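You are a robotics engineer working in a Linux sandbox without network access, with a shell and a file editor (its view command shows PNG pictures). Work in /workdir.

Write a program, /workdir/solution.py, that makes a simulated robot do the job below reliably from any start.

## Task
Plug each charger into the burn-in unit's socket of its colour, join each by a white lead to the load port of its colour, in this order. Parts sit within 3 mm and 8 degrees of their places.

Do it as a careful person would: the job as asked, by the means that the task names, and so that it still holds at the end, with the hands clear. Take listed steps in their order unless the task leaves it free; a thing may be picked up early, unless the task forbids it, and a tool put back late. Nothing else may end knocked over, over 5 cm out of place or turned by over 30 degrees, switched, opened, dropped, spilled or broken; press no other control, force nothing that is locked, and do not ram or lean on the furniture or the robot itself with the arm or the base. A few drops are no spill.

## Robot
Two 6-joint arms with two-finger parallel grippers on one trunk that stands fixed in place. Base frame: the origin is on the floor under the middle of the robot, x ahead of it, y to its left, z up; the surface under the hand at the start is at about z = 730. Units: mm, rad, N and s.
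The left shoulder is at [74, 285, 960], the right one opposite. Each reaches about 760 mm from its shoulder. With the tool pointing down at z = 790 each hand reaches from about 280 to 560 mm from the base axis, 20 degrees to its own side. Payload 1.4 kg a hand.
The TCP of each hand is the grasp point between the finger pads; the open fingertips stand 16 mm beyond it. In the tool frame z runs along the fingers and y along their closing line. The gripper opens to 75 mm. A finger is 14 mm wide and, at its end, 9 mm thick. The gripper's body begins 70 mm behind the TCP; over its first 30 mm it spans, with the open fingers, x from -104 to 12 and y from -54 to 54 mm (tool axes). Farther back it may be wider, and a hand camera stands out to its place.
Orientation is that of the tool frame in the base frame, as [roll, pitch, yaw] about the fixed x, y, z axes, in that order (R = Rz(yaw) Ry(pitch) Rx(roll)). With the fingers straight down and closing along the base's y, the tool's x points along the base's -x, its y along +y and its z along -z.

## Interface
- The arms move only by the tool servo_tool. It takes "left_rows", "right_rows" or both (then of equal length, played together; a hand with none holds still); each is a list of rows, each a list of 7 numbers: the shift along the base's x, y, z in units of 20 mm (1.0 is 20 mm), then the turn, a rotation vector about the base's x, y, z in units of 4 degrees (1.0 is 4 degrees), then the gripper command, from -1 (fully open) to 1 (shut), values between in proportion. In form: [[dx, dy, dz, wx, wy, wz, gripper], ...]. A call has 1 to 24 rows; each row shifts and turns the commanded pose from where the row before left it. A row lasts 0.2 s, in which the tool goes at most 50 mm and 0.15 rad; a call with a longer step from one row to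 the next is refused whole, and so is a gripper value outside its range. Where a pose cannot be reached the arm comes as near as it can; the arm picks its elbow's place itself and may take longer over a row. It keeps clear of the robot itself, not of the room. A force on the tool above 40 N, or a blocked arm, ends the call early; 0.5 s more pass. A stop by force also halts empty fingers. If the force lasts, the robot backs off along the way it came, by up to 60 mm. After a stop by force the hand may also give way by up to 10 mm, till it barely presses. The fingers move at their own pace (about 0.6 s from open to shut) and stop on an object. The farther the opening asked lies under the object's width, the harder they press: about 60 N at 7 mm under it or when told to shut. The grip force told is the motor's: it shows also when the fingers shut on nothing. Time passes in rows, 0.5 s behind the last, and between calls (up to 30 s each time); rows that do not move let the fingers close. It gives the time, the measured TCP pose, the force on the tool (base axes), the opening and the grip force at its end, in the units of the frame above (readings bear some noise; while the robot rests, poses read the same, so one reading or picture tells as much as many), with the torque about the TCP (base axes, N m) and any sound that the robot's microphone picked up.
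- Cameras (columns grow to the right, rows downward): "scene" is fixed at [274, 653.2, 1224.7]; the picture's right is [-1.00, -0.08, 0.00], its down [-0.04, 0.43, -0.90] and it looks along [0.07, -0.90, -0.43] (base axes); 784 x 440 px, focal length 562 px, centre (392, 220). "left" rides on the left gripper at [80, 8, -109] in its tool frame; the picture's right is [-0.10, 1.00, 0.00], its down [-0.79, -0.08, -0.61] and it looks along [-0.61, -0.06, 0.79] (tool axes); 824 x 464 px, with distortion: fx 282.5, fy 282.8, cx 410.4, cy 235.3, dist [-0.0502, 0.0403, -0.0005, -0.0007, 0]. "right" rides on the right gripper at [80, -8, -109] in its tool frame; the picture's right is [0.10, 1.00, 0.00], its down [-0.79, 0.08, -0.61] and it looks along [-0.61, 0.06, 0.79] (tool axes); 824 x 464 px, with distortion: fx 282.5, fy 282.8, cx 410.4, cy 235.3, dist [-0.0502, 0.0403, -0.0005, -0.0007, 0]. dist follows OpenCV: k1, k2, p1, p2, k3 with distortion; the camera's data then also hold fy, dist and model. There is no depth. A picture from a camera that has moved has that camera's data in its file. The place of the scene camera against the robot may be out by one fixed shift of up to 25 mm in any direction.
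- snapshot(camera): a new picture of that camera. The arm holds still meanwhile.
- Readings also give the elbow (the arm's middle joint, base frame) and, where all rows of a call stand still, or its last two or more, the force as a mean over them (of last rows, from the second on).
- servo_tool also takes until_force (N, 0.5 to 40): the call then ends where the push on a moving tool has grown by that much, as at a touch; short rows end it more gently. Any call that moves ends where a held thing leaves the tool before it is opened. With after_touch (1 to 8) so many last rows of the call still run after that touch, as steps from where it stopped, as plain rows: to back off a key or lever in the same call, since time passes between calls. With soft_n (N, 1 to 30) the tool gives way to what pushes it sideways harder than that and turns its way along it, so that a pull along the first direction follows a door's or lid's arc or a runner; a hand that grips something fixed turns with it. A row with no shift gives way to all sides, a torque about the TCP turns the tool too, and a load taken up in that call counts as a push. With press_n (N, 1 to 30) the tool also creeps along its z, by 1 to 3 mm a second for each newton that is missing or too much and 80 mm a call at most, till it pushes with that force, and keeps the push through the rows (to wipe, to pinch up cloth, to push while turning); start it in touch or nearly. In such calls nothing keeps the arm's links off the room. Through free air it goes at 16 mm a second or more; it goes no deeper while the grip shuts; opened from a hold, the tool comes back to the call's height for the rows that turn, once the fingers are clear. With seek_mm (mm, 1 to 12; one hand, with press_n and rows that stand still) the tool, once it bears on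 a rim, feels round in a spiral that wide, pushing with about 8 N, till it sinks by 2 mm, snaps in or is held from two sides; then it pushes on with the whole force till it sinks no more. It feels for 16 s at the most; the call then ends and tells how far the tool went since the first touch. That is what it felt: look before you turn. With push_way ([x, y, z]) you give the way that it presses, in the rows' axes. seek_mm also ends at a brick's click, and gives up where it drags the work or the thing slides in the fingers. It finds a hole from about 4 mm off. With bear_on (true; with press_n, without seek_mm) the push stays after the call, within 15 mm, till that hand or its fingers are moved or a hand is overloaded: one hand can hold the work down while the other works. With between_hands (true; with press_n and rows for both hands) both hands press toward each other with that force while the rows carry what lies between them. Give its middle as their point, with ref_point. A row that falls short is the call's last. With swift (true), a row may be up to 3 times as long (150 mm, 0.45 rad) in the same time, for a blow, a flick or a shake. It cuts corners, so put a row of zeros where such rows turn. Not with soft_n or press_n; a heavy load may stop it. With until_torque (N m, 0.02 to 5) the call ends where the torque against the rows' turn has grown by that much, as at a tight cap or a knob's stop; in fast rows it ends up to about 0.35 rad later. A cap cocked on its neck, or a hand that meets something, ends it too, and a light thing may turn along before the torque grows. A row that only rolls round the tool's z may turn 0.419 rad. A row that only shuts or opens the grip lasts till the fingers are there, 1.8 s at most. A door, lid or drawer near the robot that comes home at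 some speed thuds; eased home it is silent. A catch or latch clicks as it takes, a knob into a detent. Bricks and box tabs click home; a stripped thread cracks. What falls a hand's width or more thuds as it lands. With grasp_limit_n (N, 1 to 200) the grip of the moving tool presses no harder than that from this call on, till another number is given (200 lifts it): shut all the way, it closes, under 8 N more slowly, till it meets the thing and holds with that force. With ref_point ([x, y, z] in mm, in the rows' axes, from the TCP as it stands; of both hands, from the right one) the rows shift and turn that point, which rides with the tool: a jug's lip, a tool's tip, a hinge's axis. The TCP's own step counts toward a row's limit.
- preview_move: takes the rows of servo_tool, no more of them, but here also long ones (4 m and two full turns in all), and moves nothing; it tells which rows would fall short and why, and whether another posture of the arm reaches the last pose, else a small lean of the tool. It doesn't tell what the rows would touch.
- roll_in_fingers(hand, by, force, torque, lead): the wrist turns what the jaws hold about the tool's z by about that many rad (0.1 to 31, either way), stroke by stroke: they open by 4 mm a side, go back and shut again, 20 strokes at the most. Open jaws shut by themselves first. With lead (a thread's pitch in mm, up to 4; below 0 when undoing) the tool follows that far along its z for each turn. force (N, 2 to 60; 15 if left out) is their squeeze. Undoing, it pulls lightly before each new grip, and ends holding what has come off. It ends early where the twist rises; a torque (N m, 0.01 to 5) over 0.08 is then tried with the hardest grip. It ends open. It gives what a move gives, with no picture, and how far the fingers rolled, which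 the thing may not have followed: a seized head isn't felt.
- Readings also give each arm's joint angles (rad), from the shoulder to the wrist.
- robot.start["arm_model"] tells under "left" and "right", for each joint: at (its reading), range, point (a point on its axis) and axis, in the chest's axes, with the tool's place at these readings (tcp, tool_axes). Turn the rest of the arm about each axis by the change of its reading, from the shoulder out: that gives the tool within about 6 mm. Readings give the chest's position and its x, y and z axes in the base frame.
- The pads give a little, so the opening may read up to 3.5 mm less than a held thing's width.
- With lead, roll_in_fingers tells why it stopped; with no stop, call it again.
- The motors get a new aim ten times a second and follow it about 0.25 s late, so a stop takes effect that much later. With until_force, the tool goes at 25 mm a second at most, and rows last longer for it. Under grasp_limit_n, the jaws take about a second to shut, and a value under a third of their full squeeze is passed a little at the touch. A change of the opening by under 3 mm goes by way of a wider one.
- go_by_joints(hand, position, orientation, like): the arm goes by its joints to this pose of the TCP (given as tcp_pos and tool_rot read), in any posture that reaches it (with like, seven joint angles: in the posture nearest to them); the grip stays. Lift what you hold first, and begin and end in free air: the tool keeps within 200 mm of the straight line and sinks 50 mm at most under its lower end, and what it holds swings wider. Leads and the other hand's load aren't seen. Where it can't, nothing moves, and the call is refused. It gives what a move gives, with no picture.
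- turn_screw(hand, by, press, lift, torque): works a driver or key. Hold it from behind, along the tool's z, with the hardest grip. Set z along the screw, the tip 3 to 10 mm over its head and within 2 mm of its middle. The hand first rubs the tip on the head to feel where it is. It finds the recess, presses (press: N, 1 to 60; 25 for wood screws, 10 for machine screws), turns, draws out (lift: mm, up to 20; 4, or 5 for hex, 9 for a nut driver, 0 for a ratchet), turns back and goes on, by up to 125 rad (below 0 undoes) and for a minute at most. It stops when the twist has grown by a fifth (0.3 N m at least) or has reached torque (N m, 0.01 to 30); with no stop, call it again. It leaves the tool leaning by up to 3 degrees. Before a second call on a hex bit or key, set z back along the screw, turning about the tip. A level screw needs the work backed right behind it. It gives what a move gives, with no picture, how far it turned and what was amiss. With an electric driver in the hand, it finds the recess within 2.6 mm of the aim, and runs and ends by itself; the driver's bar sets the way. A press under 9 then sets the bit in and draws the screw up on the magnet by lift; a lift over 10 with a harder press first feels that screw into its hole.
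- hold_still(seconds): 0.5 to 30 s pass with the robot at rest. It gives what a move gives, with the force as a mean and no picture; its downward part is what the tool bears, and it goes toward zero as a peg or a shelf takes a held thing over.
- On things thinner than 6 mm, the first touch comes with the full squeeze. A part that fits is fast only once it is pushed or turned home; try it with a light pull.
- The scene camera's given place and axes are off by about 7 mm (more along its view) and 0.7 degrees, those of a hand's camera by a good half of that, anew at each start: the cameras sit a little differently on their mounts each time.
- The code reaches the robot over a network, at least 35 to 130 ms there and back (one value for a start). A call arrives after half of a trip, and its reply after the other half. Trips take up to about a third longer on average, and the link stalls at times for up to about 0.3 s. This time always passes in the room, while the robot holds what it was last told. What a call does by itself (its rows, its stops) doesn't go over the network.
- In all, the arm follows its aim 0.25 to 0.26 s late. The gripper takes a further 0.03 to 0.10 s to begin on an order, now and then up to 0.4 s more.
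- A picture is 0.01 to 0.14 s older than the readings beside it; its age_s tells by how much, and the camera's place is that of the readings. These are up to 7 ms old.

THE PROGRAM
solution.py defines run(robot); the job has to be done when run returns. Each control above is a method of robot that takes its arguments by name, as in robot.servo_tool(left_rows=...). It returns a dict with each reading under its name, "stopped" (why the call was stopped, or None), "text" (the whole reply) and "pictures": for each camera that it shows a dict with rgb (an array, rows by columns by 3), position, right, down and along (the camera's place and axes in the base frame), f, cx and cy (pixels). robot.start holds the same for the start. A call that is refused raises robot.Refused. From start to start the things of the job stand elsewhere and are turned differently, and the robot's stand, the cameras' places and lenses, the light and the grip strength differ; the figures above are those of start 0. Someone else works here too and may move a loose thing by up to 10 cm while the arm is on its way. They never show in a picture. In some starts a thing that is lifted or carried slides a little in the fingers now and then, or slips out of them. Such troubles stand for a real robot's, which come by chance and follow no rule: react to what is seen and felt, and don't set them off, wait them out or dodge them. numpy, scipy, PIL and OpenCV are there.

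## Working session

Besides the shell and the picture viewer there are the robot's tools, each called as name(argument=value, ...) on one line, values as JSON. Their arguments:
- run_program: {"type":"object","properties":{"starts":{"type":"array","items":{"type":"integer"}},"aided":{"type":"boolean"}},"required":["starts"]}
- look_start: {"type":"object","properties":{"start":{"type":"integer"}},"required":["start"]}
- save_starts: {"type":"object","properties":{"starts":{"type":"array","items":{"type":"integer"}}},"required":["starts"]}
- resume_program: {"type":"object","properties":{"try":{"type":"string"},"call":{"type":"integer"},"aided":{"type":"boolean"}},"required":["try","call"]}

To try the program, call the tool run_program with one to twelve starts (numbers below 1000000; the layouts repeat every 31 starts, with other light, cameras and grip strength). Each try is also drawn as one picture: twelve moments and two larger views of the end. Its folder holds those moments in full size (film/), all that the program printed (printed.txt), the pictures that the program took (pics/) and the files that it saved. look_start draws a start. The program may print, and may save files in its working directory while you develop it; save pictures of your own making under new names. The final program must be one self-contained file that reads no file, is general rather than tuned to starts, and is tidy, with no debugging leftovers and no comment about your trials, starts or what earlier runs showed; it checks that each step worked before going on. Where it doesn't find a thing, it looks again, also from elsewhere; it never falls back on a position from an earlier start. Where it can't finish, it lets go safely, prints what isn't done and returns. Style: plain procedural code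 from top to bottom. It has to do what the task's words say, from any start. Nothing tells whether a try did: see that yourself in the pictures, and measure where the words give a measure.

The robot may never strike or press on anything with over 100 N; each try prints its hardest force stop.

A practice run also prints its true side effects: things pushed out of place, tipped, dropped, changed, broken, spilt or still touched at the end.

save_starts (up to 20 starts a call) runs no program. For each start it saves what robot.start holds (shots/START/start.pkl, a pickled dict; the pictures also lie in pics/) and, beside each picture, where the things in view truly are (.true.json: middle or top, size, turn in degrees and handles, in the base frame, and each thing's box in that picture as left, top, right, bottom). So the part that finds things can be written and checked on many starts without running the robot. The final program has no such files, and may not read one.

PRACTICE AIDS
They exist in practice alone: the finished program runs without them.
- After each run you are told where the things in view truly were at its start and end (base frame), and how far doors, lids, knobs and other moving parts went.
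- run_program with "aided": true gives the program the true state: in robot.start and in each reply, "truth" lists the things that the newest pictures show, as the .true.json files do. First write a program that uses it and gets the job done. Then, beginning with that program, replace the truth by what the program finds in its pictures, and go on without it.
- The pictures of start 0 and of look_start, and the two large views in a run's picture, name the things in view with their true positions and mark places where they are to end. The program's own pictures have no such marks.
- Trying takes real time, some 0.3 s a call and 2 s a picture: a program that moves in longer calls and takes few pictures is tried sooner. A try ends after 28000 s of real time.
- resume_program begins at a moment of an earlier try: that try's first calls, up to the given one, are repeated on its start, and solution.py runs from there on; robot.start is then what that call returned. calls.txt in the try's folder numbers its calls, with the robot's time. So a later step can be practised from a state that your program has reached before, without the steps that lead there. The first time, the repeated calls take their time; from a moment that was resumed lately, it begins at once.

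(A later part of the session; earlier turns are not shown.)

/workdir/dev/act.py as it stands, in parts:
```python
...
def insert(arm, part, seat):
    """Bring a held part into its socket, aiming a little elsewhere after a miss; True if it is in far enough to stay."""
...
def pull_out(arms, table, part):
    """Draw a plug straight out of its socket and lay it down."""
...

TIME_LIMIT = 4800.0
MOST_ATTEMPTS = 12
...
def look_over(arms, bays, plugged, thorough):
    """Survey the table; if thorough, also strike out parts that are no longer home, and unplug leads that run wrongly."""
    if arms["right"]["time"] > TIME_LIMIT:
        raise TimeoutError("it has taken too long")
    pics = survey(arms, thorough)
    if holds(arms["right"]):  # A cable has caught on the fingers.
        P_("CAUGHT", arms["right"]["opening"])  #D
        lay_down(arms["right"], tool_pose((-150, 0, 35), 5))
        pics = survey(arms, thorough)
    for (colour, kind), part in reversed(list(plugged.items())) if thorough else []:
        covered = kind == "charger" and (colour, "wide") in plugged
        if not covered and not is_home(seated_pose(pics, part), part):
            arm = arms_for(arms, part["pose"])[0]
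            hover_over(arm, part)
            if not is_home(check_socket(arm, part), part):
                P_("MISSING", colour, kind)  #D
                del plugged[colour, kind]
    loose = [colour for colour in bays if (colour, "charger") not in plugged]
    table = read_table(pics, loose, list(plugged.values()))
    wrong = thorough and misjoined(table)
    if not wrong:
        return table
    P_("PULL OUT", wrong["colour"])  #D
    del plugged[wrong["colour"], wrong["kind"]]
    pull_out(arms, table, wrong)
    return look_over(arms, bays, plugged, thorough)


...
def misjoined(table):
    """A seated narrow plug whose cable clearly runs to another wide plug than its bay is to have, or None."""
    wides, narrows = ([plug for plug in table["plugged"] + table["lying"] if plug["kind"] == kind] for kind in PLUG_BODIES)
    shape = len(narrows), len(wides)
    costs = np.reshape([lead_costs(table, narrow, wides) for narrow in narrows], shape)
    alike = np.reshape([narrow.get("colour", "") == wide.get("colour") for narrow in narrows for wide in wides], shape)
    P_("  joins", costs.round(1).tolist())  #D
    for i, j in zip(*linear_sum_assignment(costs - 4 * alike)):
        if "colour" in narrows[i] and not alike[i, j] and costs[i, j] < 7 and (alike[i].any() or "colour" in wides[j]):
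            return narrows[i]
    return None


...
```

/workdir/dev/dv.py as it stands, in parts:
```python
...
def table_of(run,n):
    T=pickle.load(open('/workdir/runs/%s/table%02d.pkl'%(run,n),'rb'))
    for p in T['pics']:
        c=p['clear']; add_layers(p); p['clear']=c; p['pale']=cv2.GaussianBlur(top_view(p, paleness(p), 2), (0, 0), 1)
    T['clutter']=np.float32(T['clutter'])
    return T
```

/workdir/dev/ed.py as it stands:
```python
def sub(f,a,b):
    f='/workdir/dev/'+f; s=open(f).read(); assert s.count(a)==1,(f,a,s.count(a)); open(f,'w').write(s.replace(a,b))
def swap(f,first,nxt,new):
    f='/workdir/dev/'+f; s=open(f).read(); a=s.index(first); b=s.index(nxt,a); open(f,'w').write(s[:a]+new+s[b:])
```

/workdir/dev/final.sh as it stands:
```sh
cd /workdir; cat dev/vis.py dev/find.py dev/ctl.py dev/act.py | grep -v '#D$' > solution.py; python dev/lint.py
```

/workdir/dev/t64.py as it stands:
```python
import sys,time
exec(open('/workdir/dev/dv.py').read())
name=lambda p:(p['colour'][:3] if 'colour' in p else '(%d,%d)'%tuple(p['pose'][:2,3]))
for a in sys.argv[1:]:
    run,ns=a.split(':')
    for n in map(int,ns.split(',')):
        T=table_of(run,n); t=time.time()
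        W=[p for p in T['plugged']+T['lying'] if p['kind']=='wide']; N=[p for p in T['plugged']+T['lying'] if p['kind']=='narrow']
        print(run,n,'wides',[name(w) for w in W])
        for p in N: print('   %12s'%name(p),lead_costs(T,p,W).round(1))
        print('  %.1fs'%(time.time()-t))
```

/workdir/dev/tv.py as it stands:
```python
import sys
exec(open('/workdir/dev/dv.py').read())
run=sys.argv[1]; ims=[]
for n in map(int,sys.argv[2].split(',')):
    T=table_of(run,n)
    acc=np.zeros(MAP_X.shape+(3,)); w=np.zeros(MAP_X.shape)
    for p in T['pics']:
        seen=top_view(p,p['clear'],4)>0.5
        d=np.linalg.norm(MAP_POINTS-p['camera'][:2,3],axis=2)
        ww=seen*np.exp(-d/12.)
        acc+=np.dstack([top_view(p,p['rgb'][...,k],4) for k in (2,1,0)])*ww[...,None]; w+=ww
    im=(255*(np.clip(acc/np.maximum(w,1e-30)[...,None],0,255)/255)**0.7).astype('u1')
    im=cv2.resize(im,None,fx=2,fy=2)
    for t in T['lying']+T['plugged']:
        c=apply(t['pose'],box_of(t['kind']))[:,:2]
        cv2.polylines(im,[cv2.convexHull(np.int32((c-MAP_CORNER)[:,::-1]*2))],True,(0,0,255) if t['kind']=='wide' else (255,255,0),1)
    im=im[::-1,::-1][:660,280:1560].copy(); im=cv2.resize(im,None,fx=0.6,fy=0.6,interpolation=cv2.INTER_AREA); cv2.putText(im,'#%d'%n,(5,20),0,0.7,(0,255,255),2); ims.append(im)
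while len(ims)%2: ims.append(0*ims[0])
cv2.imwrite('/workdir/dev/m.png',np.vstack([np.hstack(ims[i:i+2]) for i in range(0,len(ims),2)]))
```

```bash
cd /workdir && for r in runs/021_start*; do echo "$r $(stat -c %y $r/table01.pkl | cut -c12-19) $(stat -c %y $r/out.txt | cut -c12-19) $(tail -1 $r/out.txt)"; done; grep -n "PULL OUT\|CAUGHT\|INJECT\|MISSING\|joins" runs/025_start34/out.txt runs/025_start30/out.txt runs/025_start26/out.txt | cut -c1-230; grep -A22 "PULL OUT" runs/025_start34/out.txt | cut -c1-170 | head -60
```

```text
runs/021_start19 23:51:37 00:34:37 END 585 1258.9
runs/021_start31 23:51:37 00:54:08 END 866 1788.9
runs/021_start34 23:51:32 00:43:10 END 713 1553.1
runs/021_start35 23:52:36 00:42:21 END 687 1468.7
runs/021_start38 23:51:29 00:35:00 END 640 1300.6
runs/021_start40 23:52:20 00:27:10 END 535 1059.8
runs/021_start41 23:52:18 00:25:13 END 493 952.2
runs/021_start42 23:52:37 00:31:19 END 556 1173.8
runs/021_start43 23:52:43 00:34:22 END 647 1273.9
runs/021_start46 23:52:21 00:36:22 END 698 1355.8
runs/021_start47 23:52:09 00:38:54 END 699 1432.1
runs/021_start49 23:52:44 00:36:06 END 645 1308.1
runs/025_start34/out.txt:140:  joins [[20.0, 20.0, 20.0, 2.6, 20.0], [20.0, 20.0, 20.0, 20.0, 2.5], [2.4, 20.0, 20.0, 20.0, 20.0], [20.0, 2.3, 20.0, 20.0, 20.0], [20.0, 20.0, 2.4, 20.0, 20.0]]
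runs/025_start34/out.txt:251:INJECT WRONG
runs/025_start34/out.txt:265:INJECT WRONG
runs/025_start34/out.txt:278:  joins [[2.9, 20.0, 20.0, 20.0, 20.0], [20.0, 4.3, 20.0, 20.0, 20.0], [20.0, 20.0, 2.7, 20.0, 10.5], [20.0, 12.4, 13.9, 20.0, 2.6], [20.0, 20.0, 20.0, 2.5, 20.0]]
runs/025_start34/out.txt:280:INJECT WRONG
runs/025_start34/out.txt:300:  joins [[3.2, 20.0, 20.0, 20.0, 20.0], [20.0, 4.2, 20.0, 20.0, 20.0], [20.0, 20.0, 2.8, 10.2, 20.0], [20.0, 20.0, 20.0, 20.0, 2.6], [20.0, 12.9, 11.8, 2.5, 20.0]]
runs/025_start34/out.txt:302:INJECT WRONG
runs/025_start34/out.txt:368:MISSING orange wide
runs/025_start34/out.txt:376:  joins [[2.9, 20.0, 20.0, 20.0, 20.0], [20.0, 4.3, 20.0, 20.0, 20.0], [20.0, 20.0, 3.7, 20.0, 20.0], [20.0, 20.0, 20.0, 2.4, 20.0], [20.0, 20.0, 20.0, 20.0, 20.0], [20.0, 20.0, 20.0, 20.0, 20.0], [20.
runs/025_start34/out.txt:377:PULL OUT orange
runs/025_start34/out.txt:390:  joins [[3.1, 20.0, 20.0, 20.0], [20.0, 4.4, 20.0, 20.0], [20.0, 20.0, 2.9, 20.0], [20.0, 20.0, 20.0, 2.3], [20.0, 20.0, 20.0, 20.0], [20.0, 20.0, 15.7, 20.0]]
runs/025_start34/out.txt:404:CAUGHT 1.3
runs/025_start34/out.txt:414:  joins [[3.2, 20.0, 20.0, 20.0, 20.0], [20.0, 4.2, 20.0, 20.0, 20.0], [20.0, 20.0, 3.1, 20.0, 20.0], [20.0, 20.0, 20.0, 2.6, 20.0], [20.0, 20.0, 20.0, 20.0, 20.0]]
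runs/025_start34/out.txt:433:CAUGHT 1.1
runs/025_start34/out.txt:444:  joins [[2.9, 20.0, 20.0, 20.0, 20.0, 20.0, 20.0], [20.0, 4.1, 20.0, 20.0, 20.0, 20.0, 20.0], [20.0, 20.0, 4.3, 20.0, 20.0, 20.0, 20.0], [20.0, 20.0, 20.0, 2.5, 20.0, 20.0, 20.0]]
runs/025_start34/out.txt:450:CAUGHT 1.3
runs/025_start34/out.txt:461:  joins [[2.9, 20.0, 20.0, 20.0, 20.0, 20.0], [20.0, 4.2, 20.0, 20.0, 20.0, 18.1], [20.0, 20.0, 5.0, 20.0, 20.0, 20.0], [20.0, 20.0, 20.0, 2.3, 20.0, 20.0]]
runs/025_start34/out.txt:476:  joins [[3.3, 20.0, 20.0, 20.0], [20.0, 4.5, 20.0, 20.0], [20.0, 20.0, 4.6, 20.0], [20.0, 20.0, 20.0, 2.5], [20.0, 20.0, 20.0, 20.0], [20.0, 20.0, 20.0, 20.0], [20.0, 20.0, 20.0, 20.0]]
runs/025_start34/out.txt:486:CAUGHT 1.6
runs/025_start34/out.txt:497:  joins [[3.3, 20.0, 20.0, 20.0, 20.0, 20.0], [20.0, 3.9, 20.0, 20.0, 20.0, 16.7], [20.0, 20.0, 4.3, 20.0, 20.0, 20.0], [20.0, 20.0, 20.0, 14.8, 2.5, 20.0], [20.0, 20.0, 20.0, 20.0, 20.0, 20.0]]
runs/025_start34/out.txt:503:CAUGHT 0.5
runs/025_start34/out.txt:514:  joins [[3.3, 20.0, 20.0, 20.0, 20.0, 20.0], [20.0, 5.0, 20.0, 20.0, 20.0, 20.0], [20.0, 20.0, 4.3, 20.0, 20.0, 20.0], [20.0, 20.0, 20.0, 2.1, 12.0, 20.0], [20.0, 20.0, 20.0, 20.0, 20.0, 20.0]]
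runs/025_start34/out.txt:520:CAUGHT 0.9
runs/025_start34/out.txt:531:  joins [[3.1, 20.0, 20.0, 20.0, 20.0, 20.0], [20.0, 4.2, 20.0, 20.0, 20.0, 20.0], [20.0, 20.0, 4.5, 20.0, 20.0, 20.0], [20.0, 20.0, 20.0, 9.1, 2.2, 20.0]]
runs/025_start34/out.txt:552:CAUGHT 0.7
runs/025_start34/out.txt:564:  joins [[3.4, 20.0, 20.0, 20.0, 20.0], [20.0, 4.3, 20.0, 20.0, 20.0], [20.0, 20.0, 4.5, 10.3, 20.0], [20.0, 20.0, 20.0, 2.2, 19.7], [20.0, 20.0, 20.0, 20.0, 17.4]]
runs/025_start34/out.txt:599:  joins [[2.7, 20.0, 20.0, 20.0], [20.0, 4.5, 20.0, 20.0], [20.0, 20.0, 3.9, 20.0], [20.0, 20.0, 20.0, 20.0], [20.0, 20.0, 20.0, 20.0]]
runs/025_start34/out.txt:644:  joins [[2.9, 20.0, 20.0, 20.0], [20.0, 3.7, 20.0, 20.0], [20.0, 20.0, 4.7, 20.0], [20.0, 20.0, 20.0, 4.3]]
runs/025_start34/out.txt:657:  joins [[3.5, 20.0, 20.0, 20.0], [20.0, 4.6, 20.0, 20.0], [20.0, 20.0, 4.6, 20.0], [20.0, 20.0, 20.0, 5.1]]
runs/025_start34/out.txt:670:  joins [[3.5, 20.0, 20.0, 20.0], [20.0, 4.0, 20.0, 20.0], [20.0, 20.0, 4.8, 20.0], [20.0, 20.0, 20.0, 4.9]]
runs/025_start34/out.txt:683:  joins [[3.3, 20.0, 20.0, 20.0], [20.0, 3.8, 20.0, 20.0], [20.0, 20.0, 4.4, 20.0], [20.0, 20.0, 20.0, 4.5]]
runs/025_start34/out.txt:696:  joins [[3.0, 20.0, 20.0, 20.0], [20.0, 4.5, 20.0, 20.0], [20.0, 20.0, 5.2, 20.0], [20.0, 20.0, 20.0, 4.8]]
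runs/025_start34/out.txt:709:  joins [[3.1, 20.0, 20.0, 20.0], [20.0, 4.5, 20.0, 20.0], [20.0, 20.0, 4.6, 20.0], [20.0, 20.0, 20.0, 4.7]]
runs/025_start34/out.txt:722:  joins [[3.1, 20.0, 20.0, 20.0], [20.0, 3.9, 20.0, 20.0], [20.0, 20.0, 5.0, 20.0], [20.0, 20.0, 20.0, 5.1]]
runs/025_start34/out.txt:735:  joins [[3.4, 20.0, 20.0, 20.0], [20.0, 4.4, 20.0, 20.0], [20.0, 20.0, 4.4, 20.0], [20.0, 20.0, 20.0, 4.6]]
runs/025_start34/out.txt:748:  joins [[2.8, 20.0, 20.0, 20.0], [20.0, 4.3, 20.0, 20.0], [20.0, 20.0, 5.1, 20.0], [20.0, 20.0, 20.0, 4.7]]
runs/025_start34/out.txt:761:  joins [[3.5, 20.0, 20.0, 20.0], [20.0, 4.5, 20.0, 20.0], [20.0, 20.0, 4.5, 20.0], [20.0, 20.0, 20.0, 4.8]]
runs/025_start34/out.txt:774:  joins [[3.0, 20.0, 20.0, 20.0], [20.0, 3.9, 20.0, 20.0], [20.0, 20.0, 5.3, 20.0], [20.0, 20.0, 20.0, 4.5]]
runs/025_start34/out.txt:793:  joins [[3.3, 20.0, 20.0, 20.0], [20.0, 4.1, 20.0, 20.0], [20.0, 20.0, 4.7, 20.0], [20.0, 20.0, 20.0, 4.2]]
runs/025_start34/out.txt:806:  joins [[3.3, 20.0, 20.0, 20.0], [20.0, 4.5, 20.0, 20.0], [20.0, 20.0, 4.2, 20.0], [20.0, 20.0, 20.0, 5.3]]
runs/025_start34/out.txt:819:  joins [[4.0, 20.0, 20.0, 20.0], [20.0, 4.5, 20.0, 20.0], [20.0, 20.0, 4.2, 20.0], [20.0, 20.0, 20.0, 4.8], [20.0, 20.0, 20.0, 20.0]]
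runs/025_start34/out.txt:835:  joins [[3.4, 20.0, 20.0, 20.0, 20.0], [20.0, 4.5, 20.0, 20.0, 20.0], [20.0, 20.0, 4.9, 20.0, 20.0], [20.0, 20.0, 20.0, 4.6, 20.0], [20.0, 20.0, 20.0, 20.0, 20.0], [20.0, 20.0, 20.0, 20.0, 20.0]]
runs/025_start34/out.txt:856:  joins [[3.1, 20.0, 20.0, 20.0], [20.0, 4.7, 20.0, 20.0], [20.0, 20.0, 5.3, 20.0], [20.0, 20.0, 20.0, 4.5]]
runs/025_start34/out.txt:869:  joins [[3.2, 20.0, 20.0, 20.0], [20.0, 4.6, 20.0, 20.0], [20.0, 20.0, 4.2, 20.0], [20.0, 20.0, 20.0, 5.3]]
runs/025_start30/out.txt:256:  joins [[2.6, 20.0, 20.0, 20.0, 20.0], [20.0, 2.3, 20.0, 20.0, 20.0], [20.0, 20.0, 16.8, 1.9, 20.0], [20.0, 20.0, 1.6, 16.8, 20.0], [20.0, 20.0, 20.0, 20.0, 2.9]]
runs/025_start30/out.txt:277:  joins [[2.2, 20.0, 20.0, 20.0, 20.0], [20.0, 2.3, 20.0, 20.0, 20.0], [20.0, 20.0, 15.4, 2.2, 20.0], [20.0, 20.0, 20.0, 20.0, 3.0], [20.0, 20.0, 20.0, 15.5, 20.0]]
runs/025_start30/out.txt:297:  joins [[2.6, 20.0, 20.0, 20.0, 20.0], [20.0, 2.7, 20.0, 20.0, 20.0], [20.0, 20.0, 2.3, 11.3, 20.0], [20.0, 20.0, 10.6, 2.3, 20.0], [20.0, 20.0, 20.0, 20.0, 3.0]]
runs/025_start30/out.txt:321:  joins [[2.6, 20.0, 20.0, 20.0, 20.0], [20.0, 2.8, 20.0, 20.0, 20.0], [20.0, 20.0, 2.8, 10.4, 20.0], [20.0, 20.0, 20.0, 20.0, 3.1], [20.0, 20.0, 11.9, 2.3, 20.0]]
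runs/025_start30/out.txt:351:  joins [[2.7, 20.0, 20.0, 20.0, 20.0, 20.0], [20.0, 3.0, 20.0, 20.0, 20.0, 20.0], [20.0, 20.0, 3.1, 10.6, 20.0, 13.0], [20.0, 20.0, 20.0, 20.0, 3.1, 20.0]]
runs/025_start30/out.txt:370:  joins [[2.4, 20.0, 20.0, 20.0, 20.0], [20.0, 2.8, 20.0, 20.0, 20.0], [20.0, 20.0, 3.7, 11.5, 20.0], [20.0, 20.0, 11.8, 2.1, 20.0], [20.0, 20.0, 20.0, 20.0, 2.9]]
runs/025_start30/out.txt:397:  joins [[2.3, 20.0, 20.0, 20.0, 20.0], [20.0, 2.9, 20.0, 20.0, 20.0], [20.0, 20.0, 3.7, 2.2, 20.0], [20.0, 20.0, 2.4, 2.7, 20.0], [20.0, 20.0, 20.0, 20.0, 3.0]]
runs/025_start30/out.txt:459:MISSING orange wide
runs/025_start30/out.txt:467:  joins [[2.6, 20.0, 20.0, 20.0, 20.0], [20.0, 2.7, 20.0, 20.0, 20.0], [20.0, 20.0, 13.6, 20.0, 1.8], [20.0, 20.0, 2.5, 20.0, 20.0], [20.0, 20.0, 20.0, 2.8, 20.0]]
runs/025_start30/out.txt:492:  joins [[2.9, 20.0, 20.0, 20.0, 20.0], [20.0, 3.3, 20.0, 20.0, 20.0], [20.0, 20.0, 20.0, 3.7, 20.0], [20.0, 20.0, 2.6, 20.0, 20.0], [20.0, 20.0, 20.0, 20.0, 2.8]]
runs/025_start30/out.txt:519:  joins [[2.4, 20.0, 20.0, 20.0, 20.0], [20.0, 2.3, 20.0, 20.0, 20.0], [20.0, 20.0, 20.0, 6.4, 20.0], [20.0, 20.0, 2.8, 20.0, 20.0], [20.0, 20.0, 20.0, 20.0, 2.9]]
runs/025_start30/out.txt:581:  joins [[2.7, 20.0, 20.0, 20.0, 20.0], [20.0, 2.8, 20.0, 20.0, 20.0], [20.0, 20.0, 20.0, 5.2, 20.0], [20.0, 20.0, 3.4, 20.0, 20.0], [20.0, 20.0, 14.4, 20.0, 4.3]]
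runs/025_start26/out.txt:257:  joins [[2.3, 20.0, 20.0, 20.0, 20.0], [20.0, 2.3, 20.0, 20.0, 20.0], [20.0, 20.0, 2.4, 20.0, 20.0], [20.0, 20.0, 16.5, 20.0, 2.5], [20.0, 20.0, 20.0, 2.5, 20.0]]
runs/025_start26/out.txt:387:  joins [[2.5, 20.0, 20.0, 20.0, 20.0], [20.0, 2.4, 20.0, 20.0, 20.0], [20.0, 20.0, 2.2, 20.0, 20.0], [20.0, 20.0, 20.0, 2.3, 20.0], [20.0, 20.0, 20.0, 20.0, 2.8]]
PULL OUT orange
626   tip U0.91 1.6 [ 5.1  0.  -0.2  0.2 -0.4 -0. ] F [9.5 0.1 1.2] na[504, -155, 739] y-15.0 t100 snappop
628   tip U0.94 1.6 [-26.   -2.1 -18.6  -1.4   7.1   1.3] F [2.  0.7 4.3] na[523, -162, 741] y2.0 t84 snappoppop
633    STOP right stopped in row 13 (right hand): the force on the tool changed by as much as was asked; the commanded pose now lies on the row's line, as far along as th
646 t=1323 SURVEY ['U1.00 0.8', 'U1.00 1.1', 'U0.99 0.3', 'U1.00 1.4', 'U0.99 1.1']
  seated? wide U1.00 0.8 q0.94 [-0.2 -0.7 -0.1 -0.  -0.4  0.6]
  seated? narrow U1.00 0.8 q0.89 [-0.6 -0.1 -0.1  0.   0.4  0.3]
  seated? wide U1.00 0.8 q0.81 [ 0.1 -0.1 -0.  -0.  -0.   0.1]
  seated? narrow U1.00 0.8 q0.97 [-0.  -0.1  0.   0.   0.2  0.2]
  seated? wide U1.00 0.8 q0.78 [-0.3 -0.3  0.1  0.  -0.2  0.3]
  seated? charger U1.00 0.8 q0.97 [ 0.4  0.   0.   0.   1.1 -0.4]
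  seated? charger U1.00 0.8 q0.98 [-0.1  0.5 -0.1  0.1  1.4 -0.5]
  table #23 wi(-148,249,13)97 na(-138,209,14)80 na(-255,139,165)58 na(-120,-50,-20)92 na(-220,-58,164)56
  joins [[3.1, 20.0, 20.0, 20.0], [20.0, 4.4, 20.0, 20.0], [20.0, 20.0, 2.9, 20.0], [20.0, 20.0, 20.0, 2.3], [20.0, 20.0, 20.0, 20.0], [20.0, 20.0, 15.7, 20.0]]
  costs [[15.8, 2.6, 20.0, 20.0], [20.0, 20.0, 20.0, 2.4]]
  seated? narrow U1.00 0.8 q0.14 [ 0.2 -0.   0.  -0.   0.1  0. ]
PLUG IN narrow None [-120.9  -50.3  -20.2] to 55 right overlap 0 attempt 2
649  pick U0.96 3.9 q0.56 [-120.9  -50.3    4.7  -21.3] roll 0 off [-4.6  2.9 66.5 -0.4  0.4  2.2] F [-0.4 -0.4  0.8] na[435, -157, 735] y-20.0 t90
651  pick U0.89 0.8 q0.52 [-120.5  -49.4    5.4  -20.3] roll -14 off [ 1.6 -4.  11.1 14.2  1.9 -0.7] F [0.7 0.2 1.4] na[435, -157, 735] y-21.0 t90
652    STOP right stopped in row 20 (right hand): the force on the tool changed by as much as was asked; the commanded pose now lies on the row's line, as far along as th
653  pick U0.88 0.5 q0.35 [-120.6  -49.5    5.7  -21.4] roll 0 off [ 2.3 -0.2  0.3 -0.  -0.9  0.2] F [-2.8  0.   5.1] na[436, -157, 735] y-21.0 t90
  straddled [-2.3  0.4 -0.7  0.9]
  gripped 11.7
```

```bash
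cd /workdir && python dev/ev.py 025_start30 | sed -E 's/( S\.[0-9]+){3,}/ S*/' | cut -c1-200 | tail -n +8; python dev/ev.py 025_start26 | sed -E 's/( S\.[0-9]+){3,}/ S*/' | cut -c1-200 | tail -n +8; ls runs/025_start34/table* | wc -l; grep -n "table #" runs/025_start34/out.txt | cut -c1-150 | tail -28
```

```text
178 P charger yellow [-57 -8 20] to 208 right ov 0 at 0 :... G37.1 H.93(-0.7,-0.4,-0.6) -8 4 10 10 11 15s S.89 S.05
210 P charger orange [-48 45 1] to 0 right ov 0 at 0 :... G37.0 H.99(-1.,-0.8,-0.5) -9 3 9 11 12 14s S.87
STATE s1 call 237 S.00
242 P wide [-136 -205 -29] to -207 right ov 0 at 0 :... G15.4 H.81(0.,-1.,-0.4) -6 3 7 9 9 9 9 9 S.87 8 8 8 8 8 S.94 S.19
301 P narrow [-147. -269 -62] to -256 right ov 0 at 0 :... G11.7 H.83(-0.4,-1.3,-0.) -8 2 3 3 7s S.84 S.06
331 P narrow [-164 -55 5] to -152 ov at 0 :
331   S right narrow [-164 -55 5] [-120. -152. 0.] [-18 0. 160. ] 0 :... G11.7 S.08
352 P narrow [-121. -152 -2] to -152 right ov 0 at 1 :... G11.5 H.80(-0.5,-1.3,0.2) -9 2 6s S.79 S.00
378 P wide [-161 -12 89] to -104 right ov 0 at 0 :... G15.6 H.00(-0.4,-1.1,0.7) -7 3 8s S.96 S.11
404 P narrow [-198. 65 6] to -48 ov at 0 :
404   S right narrow [-198. 65 6] [-120. -48. 0.] [-13. 0. 180.] 0 :... G11.7 S.08
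426 P narrow [-121 -48 -3] to -48 right ov 0 at 1 :..x G11.3 H.63(0.3,1.7,-8.5) S*
454 P narrow [-125 -64. -7] to -48 right ov 0 at 2 :..x G11.9 H.34(0.5,-1.4,-0.) S*
482 P narrow [-154 -15 -178] to -48 ov at 3 :
482   S right narrow [-154 -15 -178] [-120. -48. -89.] [ -7 -177 0. ] 0 :... G11.5 S*
517 P wide [-132 74 77. ] to 0 right ov 0 at 0 :... G15.5 H.76(-1.,-1.2,0.1) -7 3 8s S*
549 P narrow [-56 27. 40] to -48 right ov 26 at 4 :
549   S right narrow [-56 27. 40] [-83. -67. -0.] [-80 -14 139] 16 :........... S*
586 P narrow [-57 26 43] to -48 right ov 27 at 5 :
586   S right narrow [-57 26 43] [-93. -73. 0.] [-23 0. 140. ] 25 :.. !53N@594. !44N@596 S*
608 P narrow [-57 29 43] to -48 right ov 30 at 6 :
608   S right narrow [-57 29 43] [-93. -73. 0.] [-61 0. 140. ] 23 :.....x. G0.8 S*
649 P narrow [-93 -86 -30] to -48 right ov 0 at 7 :... G11.6 H.88(0.6,-1.2,-0.1) -8 2 5s S.75 S.02
675 P wide [-186 73 80. ] to 104 right ov 0 at 0 :... G15.7 H.84(-0.9,-1.6,-0.1) -8 4 10s S.91 S.10
701 P narrow [-106 -1 -21] to 55 right ov 0 at 0 :..x G11.5 H.35(-1.7,-1.3,0.8) S.08
723 P narrow [-66 70 10] to 55 right ov 0 at 1 :..x G15.6 S*
MISSING orange wide S*
755 P wide [-67 72 15] to 0 right ov 5 at 1 :
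755   S right wide [-67 72 15] [-102. 18. 0.] [-18 0. 160. ] 4 :... G15.5 S*
791 P wide [-102 17 0] to 0 right ov 0 at 2 :... G15.9 H.80(-1.5,-1.2,0.5) -8 0 2 5 8s S*
827 P narrow [-119 58 -6] to 55 right ov 0 at 2 :... G11.6 H.97(-0.7,0.2,-2.2) -8 2 4 7s S.62 S.13
855 P narrow [-36 236 -21. ] to 159 right ov 0 at 0 :... G11.9 H.81(-1.5,-1.3,-0.3) -7 2 6s S.84 S.00
881 P wide [-42 261. 22] to 208 right ov 0 at 0 :... G15.7 H.95(-0.5,-1.4,0.2) -7 1 2 9s S*
END 916 1977.1
STATE s1 call 188 S.00
193 P wide [-167 -205 -3] to -208 ov at 0 :
193   S right wide [-167 -205 -3] [ -78. -208. 0.] [ -10 -0. -170. ] 0 :... G15.7 S.00
228 P wide [ -77 -212 -12] to -208 right ov 0 at 1 :... G15.4 H.00(0.2,-1.,-0.1) -8 3 6 10s S.93 S.16
256 P narrow [-155 -279 -66] to -256 right ov 0 at 0 :... G11.8 H.91(-0.1,-1.5,-0.2) -7 3 3 6 9s S.77 S.00
286 P wide [-153 -114. 5] to -104 ov at 0 :
286   S right wide [-153 -114. 5] [ -78. -106. 0.] [-13. 0. 180.] 0 :... G15.8 S.00
308 P wide [ -80 -110 -21] to -104 right ov 0 at 1 :... G15.6 H.00(-0.3,-1.3,-0.2) -9 5 10s S.93 S.18
334 P narrow [-133 -173 -50] to -152 right ov 0 at 0 :... G11.6 H.85(0.1,-1.6,0.3) -6 3 8s S.80 S.00
360 P wide [-180 -21 -11] to 0 ov at 0 :
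360   S right wide [-180 -21 -11] [-78. -3. 0.] [ -10 -0. -170. ] 0 :... G15.7 S.00
394 P wide [-80 -7 -20. ] to 0 right ov 0 at 1 :... G15.9 H.98(-0.1,-1.8,0.2) -9 3 8 10s S.92 S.16
422 P narrow [-179. -77 -79] to -48 ov at 0 :
422   S left narrow [-179. -77 -79] [-78. 37. 0.] [-18 0. 160. ] 0 :... G11.5 S.16
448 P narrow [-75 42 28] to -48 right ov 4 at 1 :
448   S right narrow [-75 42 28] [-78. -37. 0.] [-18 0. 160. ] 0 :... G11.6 S*
476 P narrow [-80 -39. -7] to -48 right ov 0 at 2 :... G11.4 H.85(0.2,-1.6,0.1) -8 3 6s S.76 S.00
502 P wide [-161 108. 31] to 104 ov at 0 :
502   S right wide [-161 108. 31] [-78. 105. 0.] [-13. 0. 180.] 0 :... G15.4 S.00
524 P wide [-80 101 -14] to 104 right ov 0 at 1 :... G15.6 H.96(-0.6,-2.1,0.2) -10 3 7 9s S.93 S.13
552 P narrow [-103 49 -27] to 55 right ov 0 at 0 :... G11.8 H.82(0.1,-1.3,-0.) -8 2 7s S.87 S.00
578 P wide [-168. 199 2] to 208 ov at 0 :
578   S left wide [-168. 199 2] [-78. 207. 0.] [-13. 0. 180.] 0 :... G15.6 S.00
601 P wide [-77 200 -23] to 208 left ov 0 at 1 :... G15.7 H.87(-0.4,-0.8,-0.3) -4 3 3 8s S.93 S.23
631 P narrow [-155 135 -62] to 159 left ov 5 at 0 :
631   S left narrow [-155 135 -62] [-78. 162. 0.] [-18 0. 160. ] 0 :... G11.8 S.24
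656 P narrow [-76 162 -6] to 159 left ov 0 at 1 :..x G11.8 H.98(0.6,-1.1,-2.3) -7 1 3 7s S*
END 693 1312.3
53
460:  table #26 wi(-147,248,13)95 na(-139,208,13)79 wi(-227,57,-118)75 wi(-244,-85,128)72
475:  table #27 wi(-148,250,13)87 na(-139,208,13)78 na(-235,30,-103)68 na(-228,24,164)63 na(-226,-93,-172)59
496:  table #28 wi(-152,239,17)84 na(-154,144,-13)88 wi(-218,35,-108)88 na(-207,22,163)67 wi(-233,-70,127)57
513:  table #29 wi(-150,238,17)89 na(-153,144,-12)87 wi(-220,55,-114)69 na(-204,42,118)56 wi(-234,-72,127)59
530:  table #30 wi(-152,239,17)78 na(-154,145,-13)87 wi(-222,54,-119)82 wi(-243,-87,130)66
563:  table #31 wi(-163,126,98)82 wi(-227,3,86)60 na(-237,-73,91)59
598:  table #32 na(-77,-23,16)64 wi(-163,-25,172)67
612:  table #33 na(-163,-22,173)72 na(-108,-35,-157)68
631:  table #34 
643:  table #35 
656:  table #36 
669:  table #37 
682:  table #38 
695:  table #39 
708:  table #40 
721:  table #41 
734:  table #42 
747:  table #43 
760:  table #44 
773:  table #45 
777:  table #46 
780:  table #47 
792:  table #48 
805:  table #49 
818:  table #50 na(-228,120,-138)55
834:  table #51 na(-201,40,-63)88 wi(-237,2,179)57 na(-215,-39,81)58
855:  table #52 
868:  table #53 
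```

```bash
cd /workdir && python - <<'E'
import sys; sys.path.insert(0,'dev')
from ed import *
sub('act.py','TIME_LIMIT = 4800.0','TIME_LIMIT = 3000.0')
sub('act.py','''    wrong = thorough and misjoined(table)
    if not wrong:
        return table
    P_("PULL OUT", wrong["colour"])  #D
    del plugged[wrong["colour"], wrong["kind"]]
    pull_out(arms, table, wrong)
    return look_over(arms, bays, plugged, thorough)
''','''    wrong = any(kind == "narrow" for _, kind in plugged) and misjoined(table)
    if wrong and thorough:
        P_("PULL OUT", wrong["colour"])  #D
        del plugged[wrong["colour"], wrong["kind"]]
        pull_out(arms, table, wrong)
    return look_over(arms, bays, plugged, True) if wrong else table
''')
E
bash dev/final.sh; awk 'length>128' solution.py; grep -n "P_\|truth\|pickle\|open(" solution.py; sed -n '/^def look_over/,/^def plug_chargers/p' solution.py
cat > /tmp/chk.py <<'E'
import sys
exec(open('/workdir/dev/dv.py').read())
S={}; exec(open('/workdir/solution.py').read(),S)
for run,n in (('025_start34',21),('025_start34',20),('025_start26',12),('025_start30',11)):
    T=table_of(run,n); w=S['misjoined'](T); print(run,n,len(T['pics']),w and w['colour'])
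T['lying']=[]; T['plugged']=[p for p in T['plugged'] if p['kind']!='wide']; print(S['misjoined'](T), S['first_ends'](T,0))
E
python /tmp/chk.py; for f in vis find ctl act; do cp dev/$f.py dev/old/${f}26.py; done; cp solution.py dev/old/solution26.py
```

```text
unused top ['run']
unused in in_reach {None}
1471 lines; longest 128 over 130: 0 over 120: 38
no docstring: ['inv', 'apply', 'raised', 'heading_of', 'unit_length', 'paint', 'hide_hand', 'best_of', 'joined', 'charger_outline', 'plug_outline', 'outline_of', 'finger_outline', 'lying', 'middle_of', 'paint_thing', 'take_readings', 'row_between', 'set_opening', 'holds', 'photo', 'width_at', 'tip_of', 'run']
379:MAP_CORNER = np.array([-380, -420])
380:MAP_POINTS = np.dstack(np.mgrid[0:380, 0:860]) + MAP_CORNER
381:MAP_X, MAP_Y = MAP_POINTS[..., 0], MAP_POINTS[..., 1]
387:    points = apply(inv(pic["camera"]), np.dstack([MAP_POINTS, np.full(MAP_X.shape, height)]))
395:    cells = np.clip(np.round(points[..., :2] - MAP_CORNER), 0, np.subtract(MAP_X.shape, 1)).astype(int)
445:    for i, j in np.argwhere((best > 0.7) & (best == cv2.dilate(best, np.ones((13, 13)))) & (MAP_X < -12)):
447:        found.append(best_lying(pic, [{"kind": kind, "pose": lying(kind, *MAP_POINTS[i, j], heading)} for kind in PLUG_BODIES]))
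459:    patches = (top_view(pic, hue_offset(pic["rgb"], HUES[colour]) < 18, 14) > 0.5) & (MAP_X < -8) & (MAP_Y < UNIT_LEFT + 90)
463:    for area, middle in zip(stats[1:, cv2.CC_STAT_AREA], middles[1:, ::-1] + MAP_CORNER):
536:    paint(image, (corners[:, :2] - MAP_CORNER)[:, ::-1], value)
551:                paint(heights, (tail - MAP_CORNER)[:, ::-1], top - 2)
579:    beside = (MAP_Y > UNIT_LEFT) | (MAP_Y < UNIT_RIGHT)
582:        bulky[np.linalg.norm(MAP_POINTS - middle_of(thing)[:2], axis=2) < 40] = 0
594:    cost = np.linalg.norm((MAP_POINTS - near) * (1.5, 1), axis=2)
595:    cost += np.linalg.norm(MAP_POINTS - thing["pose"][:2, 3], axis=2) / 4
600:    cost[(MAP_X < least_x) | (MAP_X > -28) | (MAP_Y > UNIT_LEFT - 22) | (MAP_Y < UNIT_RIGHT)] = np.inf
602:        cost[(np.abs(MAP_Y - y) < 52) & (MAP_X > -105)] = np.inf
605:        places.append((cost.min(), MAP_POINTS.reshape(-1, 2)[np.argmin(cost)]))
606:        cost[np.linalg.norm(MAP_POINTS - places[-1][1], axis=2) < 35] = np.inf
def look_over(arms, bays, plugged, thorough):
    """Survey the table; if thorough, also strike out parts that are no longer home, and unplug leads that run wrongly."""
    if arms["right"]["time"] > TIME_LIMIT:
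        raise TimeoutError("it has taken too long")
    pics = survey(arms, thorough)
    if holds(arms["right"]):  # A cable has caught on the fingers.
        lay_down(arms["right"], tool_pose((-150, 0, 35), 5))
        pics = survey(arms, thorough)
    for (colour, kind), part in reversed(list(plugged.items())) if thorough else []:
        covered = kind == "charger" and (colour, "wide") in plugged
        if not covered and not is_home(seated_pose(pics, part), part):
            arm = arms_for(arms, part["pose"])[0]
            hover_over(arm, part)
            if not is_home(check_socket(arm, part), part):
                del plugged[colour, kind]
    loose = [colour for colour in bays if (colour, "charger") not in plugged]
    table = read_table(pics, loose, list(plugged.values()))
    wrong = any(kind == "narrow" for _, kind in plugged) and misjoined(table)
    if wrong and thorough:
        del plugged[wrong["colour"], wrong["kind"]]
        pull_out(arms, table, wrong)
    return look_over(arms, bays, plugged, True) if wrong else table


def plug_chargers(arms, bays, plugged):
025_start34 21 2 None
025_start34 20 2 None
025_start26 12 2 None
025_start30 11 2 None
None []
```

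```bash
cd /workdir && python dev/t64.py 025_start34:19,20,21 2>&1 | cut -c1-140; python dev/tv.py 025_start34 19,20,21,22
```

```text
025_start34 19 wides ['pin', 'pur', 'ora', '(-148,250)', '(-146,91)']
            pin [ 4.6 20.  20.  20.  20. ]
            pur [20.   4.2 20.  20.  20. ]
            ora [20.  20.   5.  20.   3.1]
     (-97,-150) [20.  20.   2.8 20.   4.8]
     (-138,208) [20.  20.  20.   2.6 20. ]
  3.2s
025_start34 20 wides ['pin', 'pur', 'ora', 'blu', '(-148,249)']
            pin [ 4.2 20.  20.  20.  20. ]
            pur [20.   4.8 20.  20.  20. ]
            ora [20.  20.  15.5 19.8 20. ]
     (-97,-150) [20. 20.  3. 20. 20.]
     (-138,209) [20.  20.  20.  20.   2.5]
  2.8s
025_start34 21 wides ['pin', 'pur', 'ora', 'blu', '(-150,247)']
            pin [ 4.3 20.  20.  20.  20. ]
            pur [20.   5.2 20.  20.  20. ]
            ora [20. 20. 20. 20. 20.]
     (-137,209) [20.  20.  20.  20.   2.5]
      (-108,16) [20. 20. 20. 20. 20.]
  3.1s
```

View /workdir/dev/m.png

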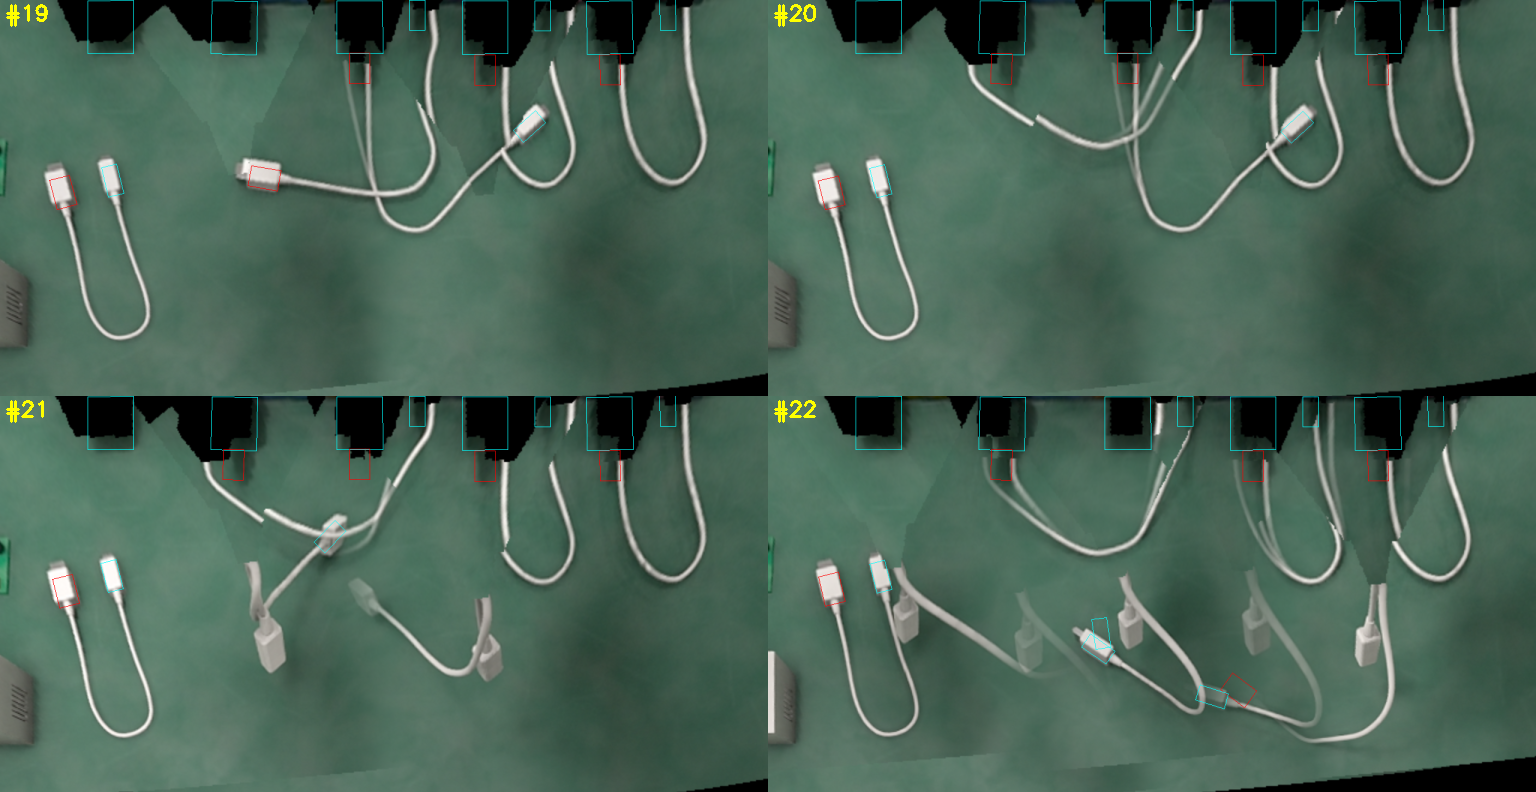

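```bash
cd /workdir && python - <<'E'
import sys; sys.path.insert(0,'dev')
from ed import *
sub('act.py','''        if "colour" in narrows[i] and not alike[i, j] and costs[i, j] < 7 and (alike[i].any() or "colour" in wides[j]):
            return narrows[i]
''','''        if costs[i, j] < 7 and not alike[i, j]:
            if "colour" in narrows[i] and (alike[i].any() or "colour" in wides[j]):
                return narrows[i]
            if alike[:, j].any():
                return narrows[np.argmax(alike[:, j])]
''')
sub('act.py','''"""A seated narrow plug whose cable clearly runs to another wide plug than its bay is to have, or None."""''','''"""A seated narrow plug that is clearly not on the same lead as its bay's wide one, or runs to another bay; or None."""''')
E
bash dev/final.sh | head -3; awk 'length>128' solution.py
cat > /tmp/chk.py <<'E'
import sys,re
exec(open('/workdir/dev/dv.py').read())
S={}; exec(open('/workdir/solution.py').read(),S)
for a in sys.argv[1:]:
    run,lo,hi=a.split(':'); out=[]
    for n in range(int(lo),int(hi)+1):
        if not os.path.exists('/workdir/runs/%s/table%02d.pkl'%(run,n)): continue
        T=table_of(run,n); w=S['misjoined'](T); out.append('%d/%d:%s'%(n,len(T['pics']),w and w['colour']))
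    print(run,' '.join(out),flush=True)
E
export OMP_NUM_THREADS=1; (timeout 200 python /tmp/chk.py 025_start34:19:20 025_start30:12:29 > /tmp/a.txt 2>&1 & timeout 200 python /tmp/chk.py 021_start31:23:30 021_start47:13:22 > /tmp/b.txt 2>&1; wait); cat /tmp/a.txt /tmp/b.txt; for f in vis find ctl act; do cp dev/$f.py dev/old/${f}26.py; done; cp solution.py dev/old/solution26.py
```

```text
unused top ['run']
unused in in_reach {None}
1474 lines; longest 128 over 130: 0 over 120: 39
025_start34 19/2:None 20/2:orange
025_start30 12/2:None 13/2:None 14/2:None 15/2:None 16/5:None 17/5:None 18/5:None 19/5:None 20/5:None 21/5:None 22/5:None 23/2:None 24/2:None 25/2:None 26/5:None 27/2:None 28/5:None 29/5:None
021_start31 23/2:None 24/2:None 25/2:None 26/2:None 27/2:None 28/2:None 29/5:None
021_start47 13/2:None 14/2:None 15/2:None 16/2:None 17/2:None 18/5:None 19/2:None 20/2:None 21/2:None 22/5:None
```

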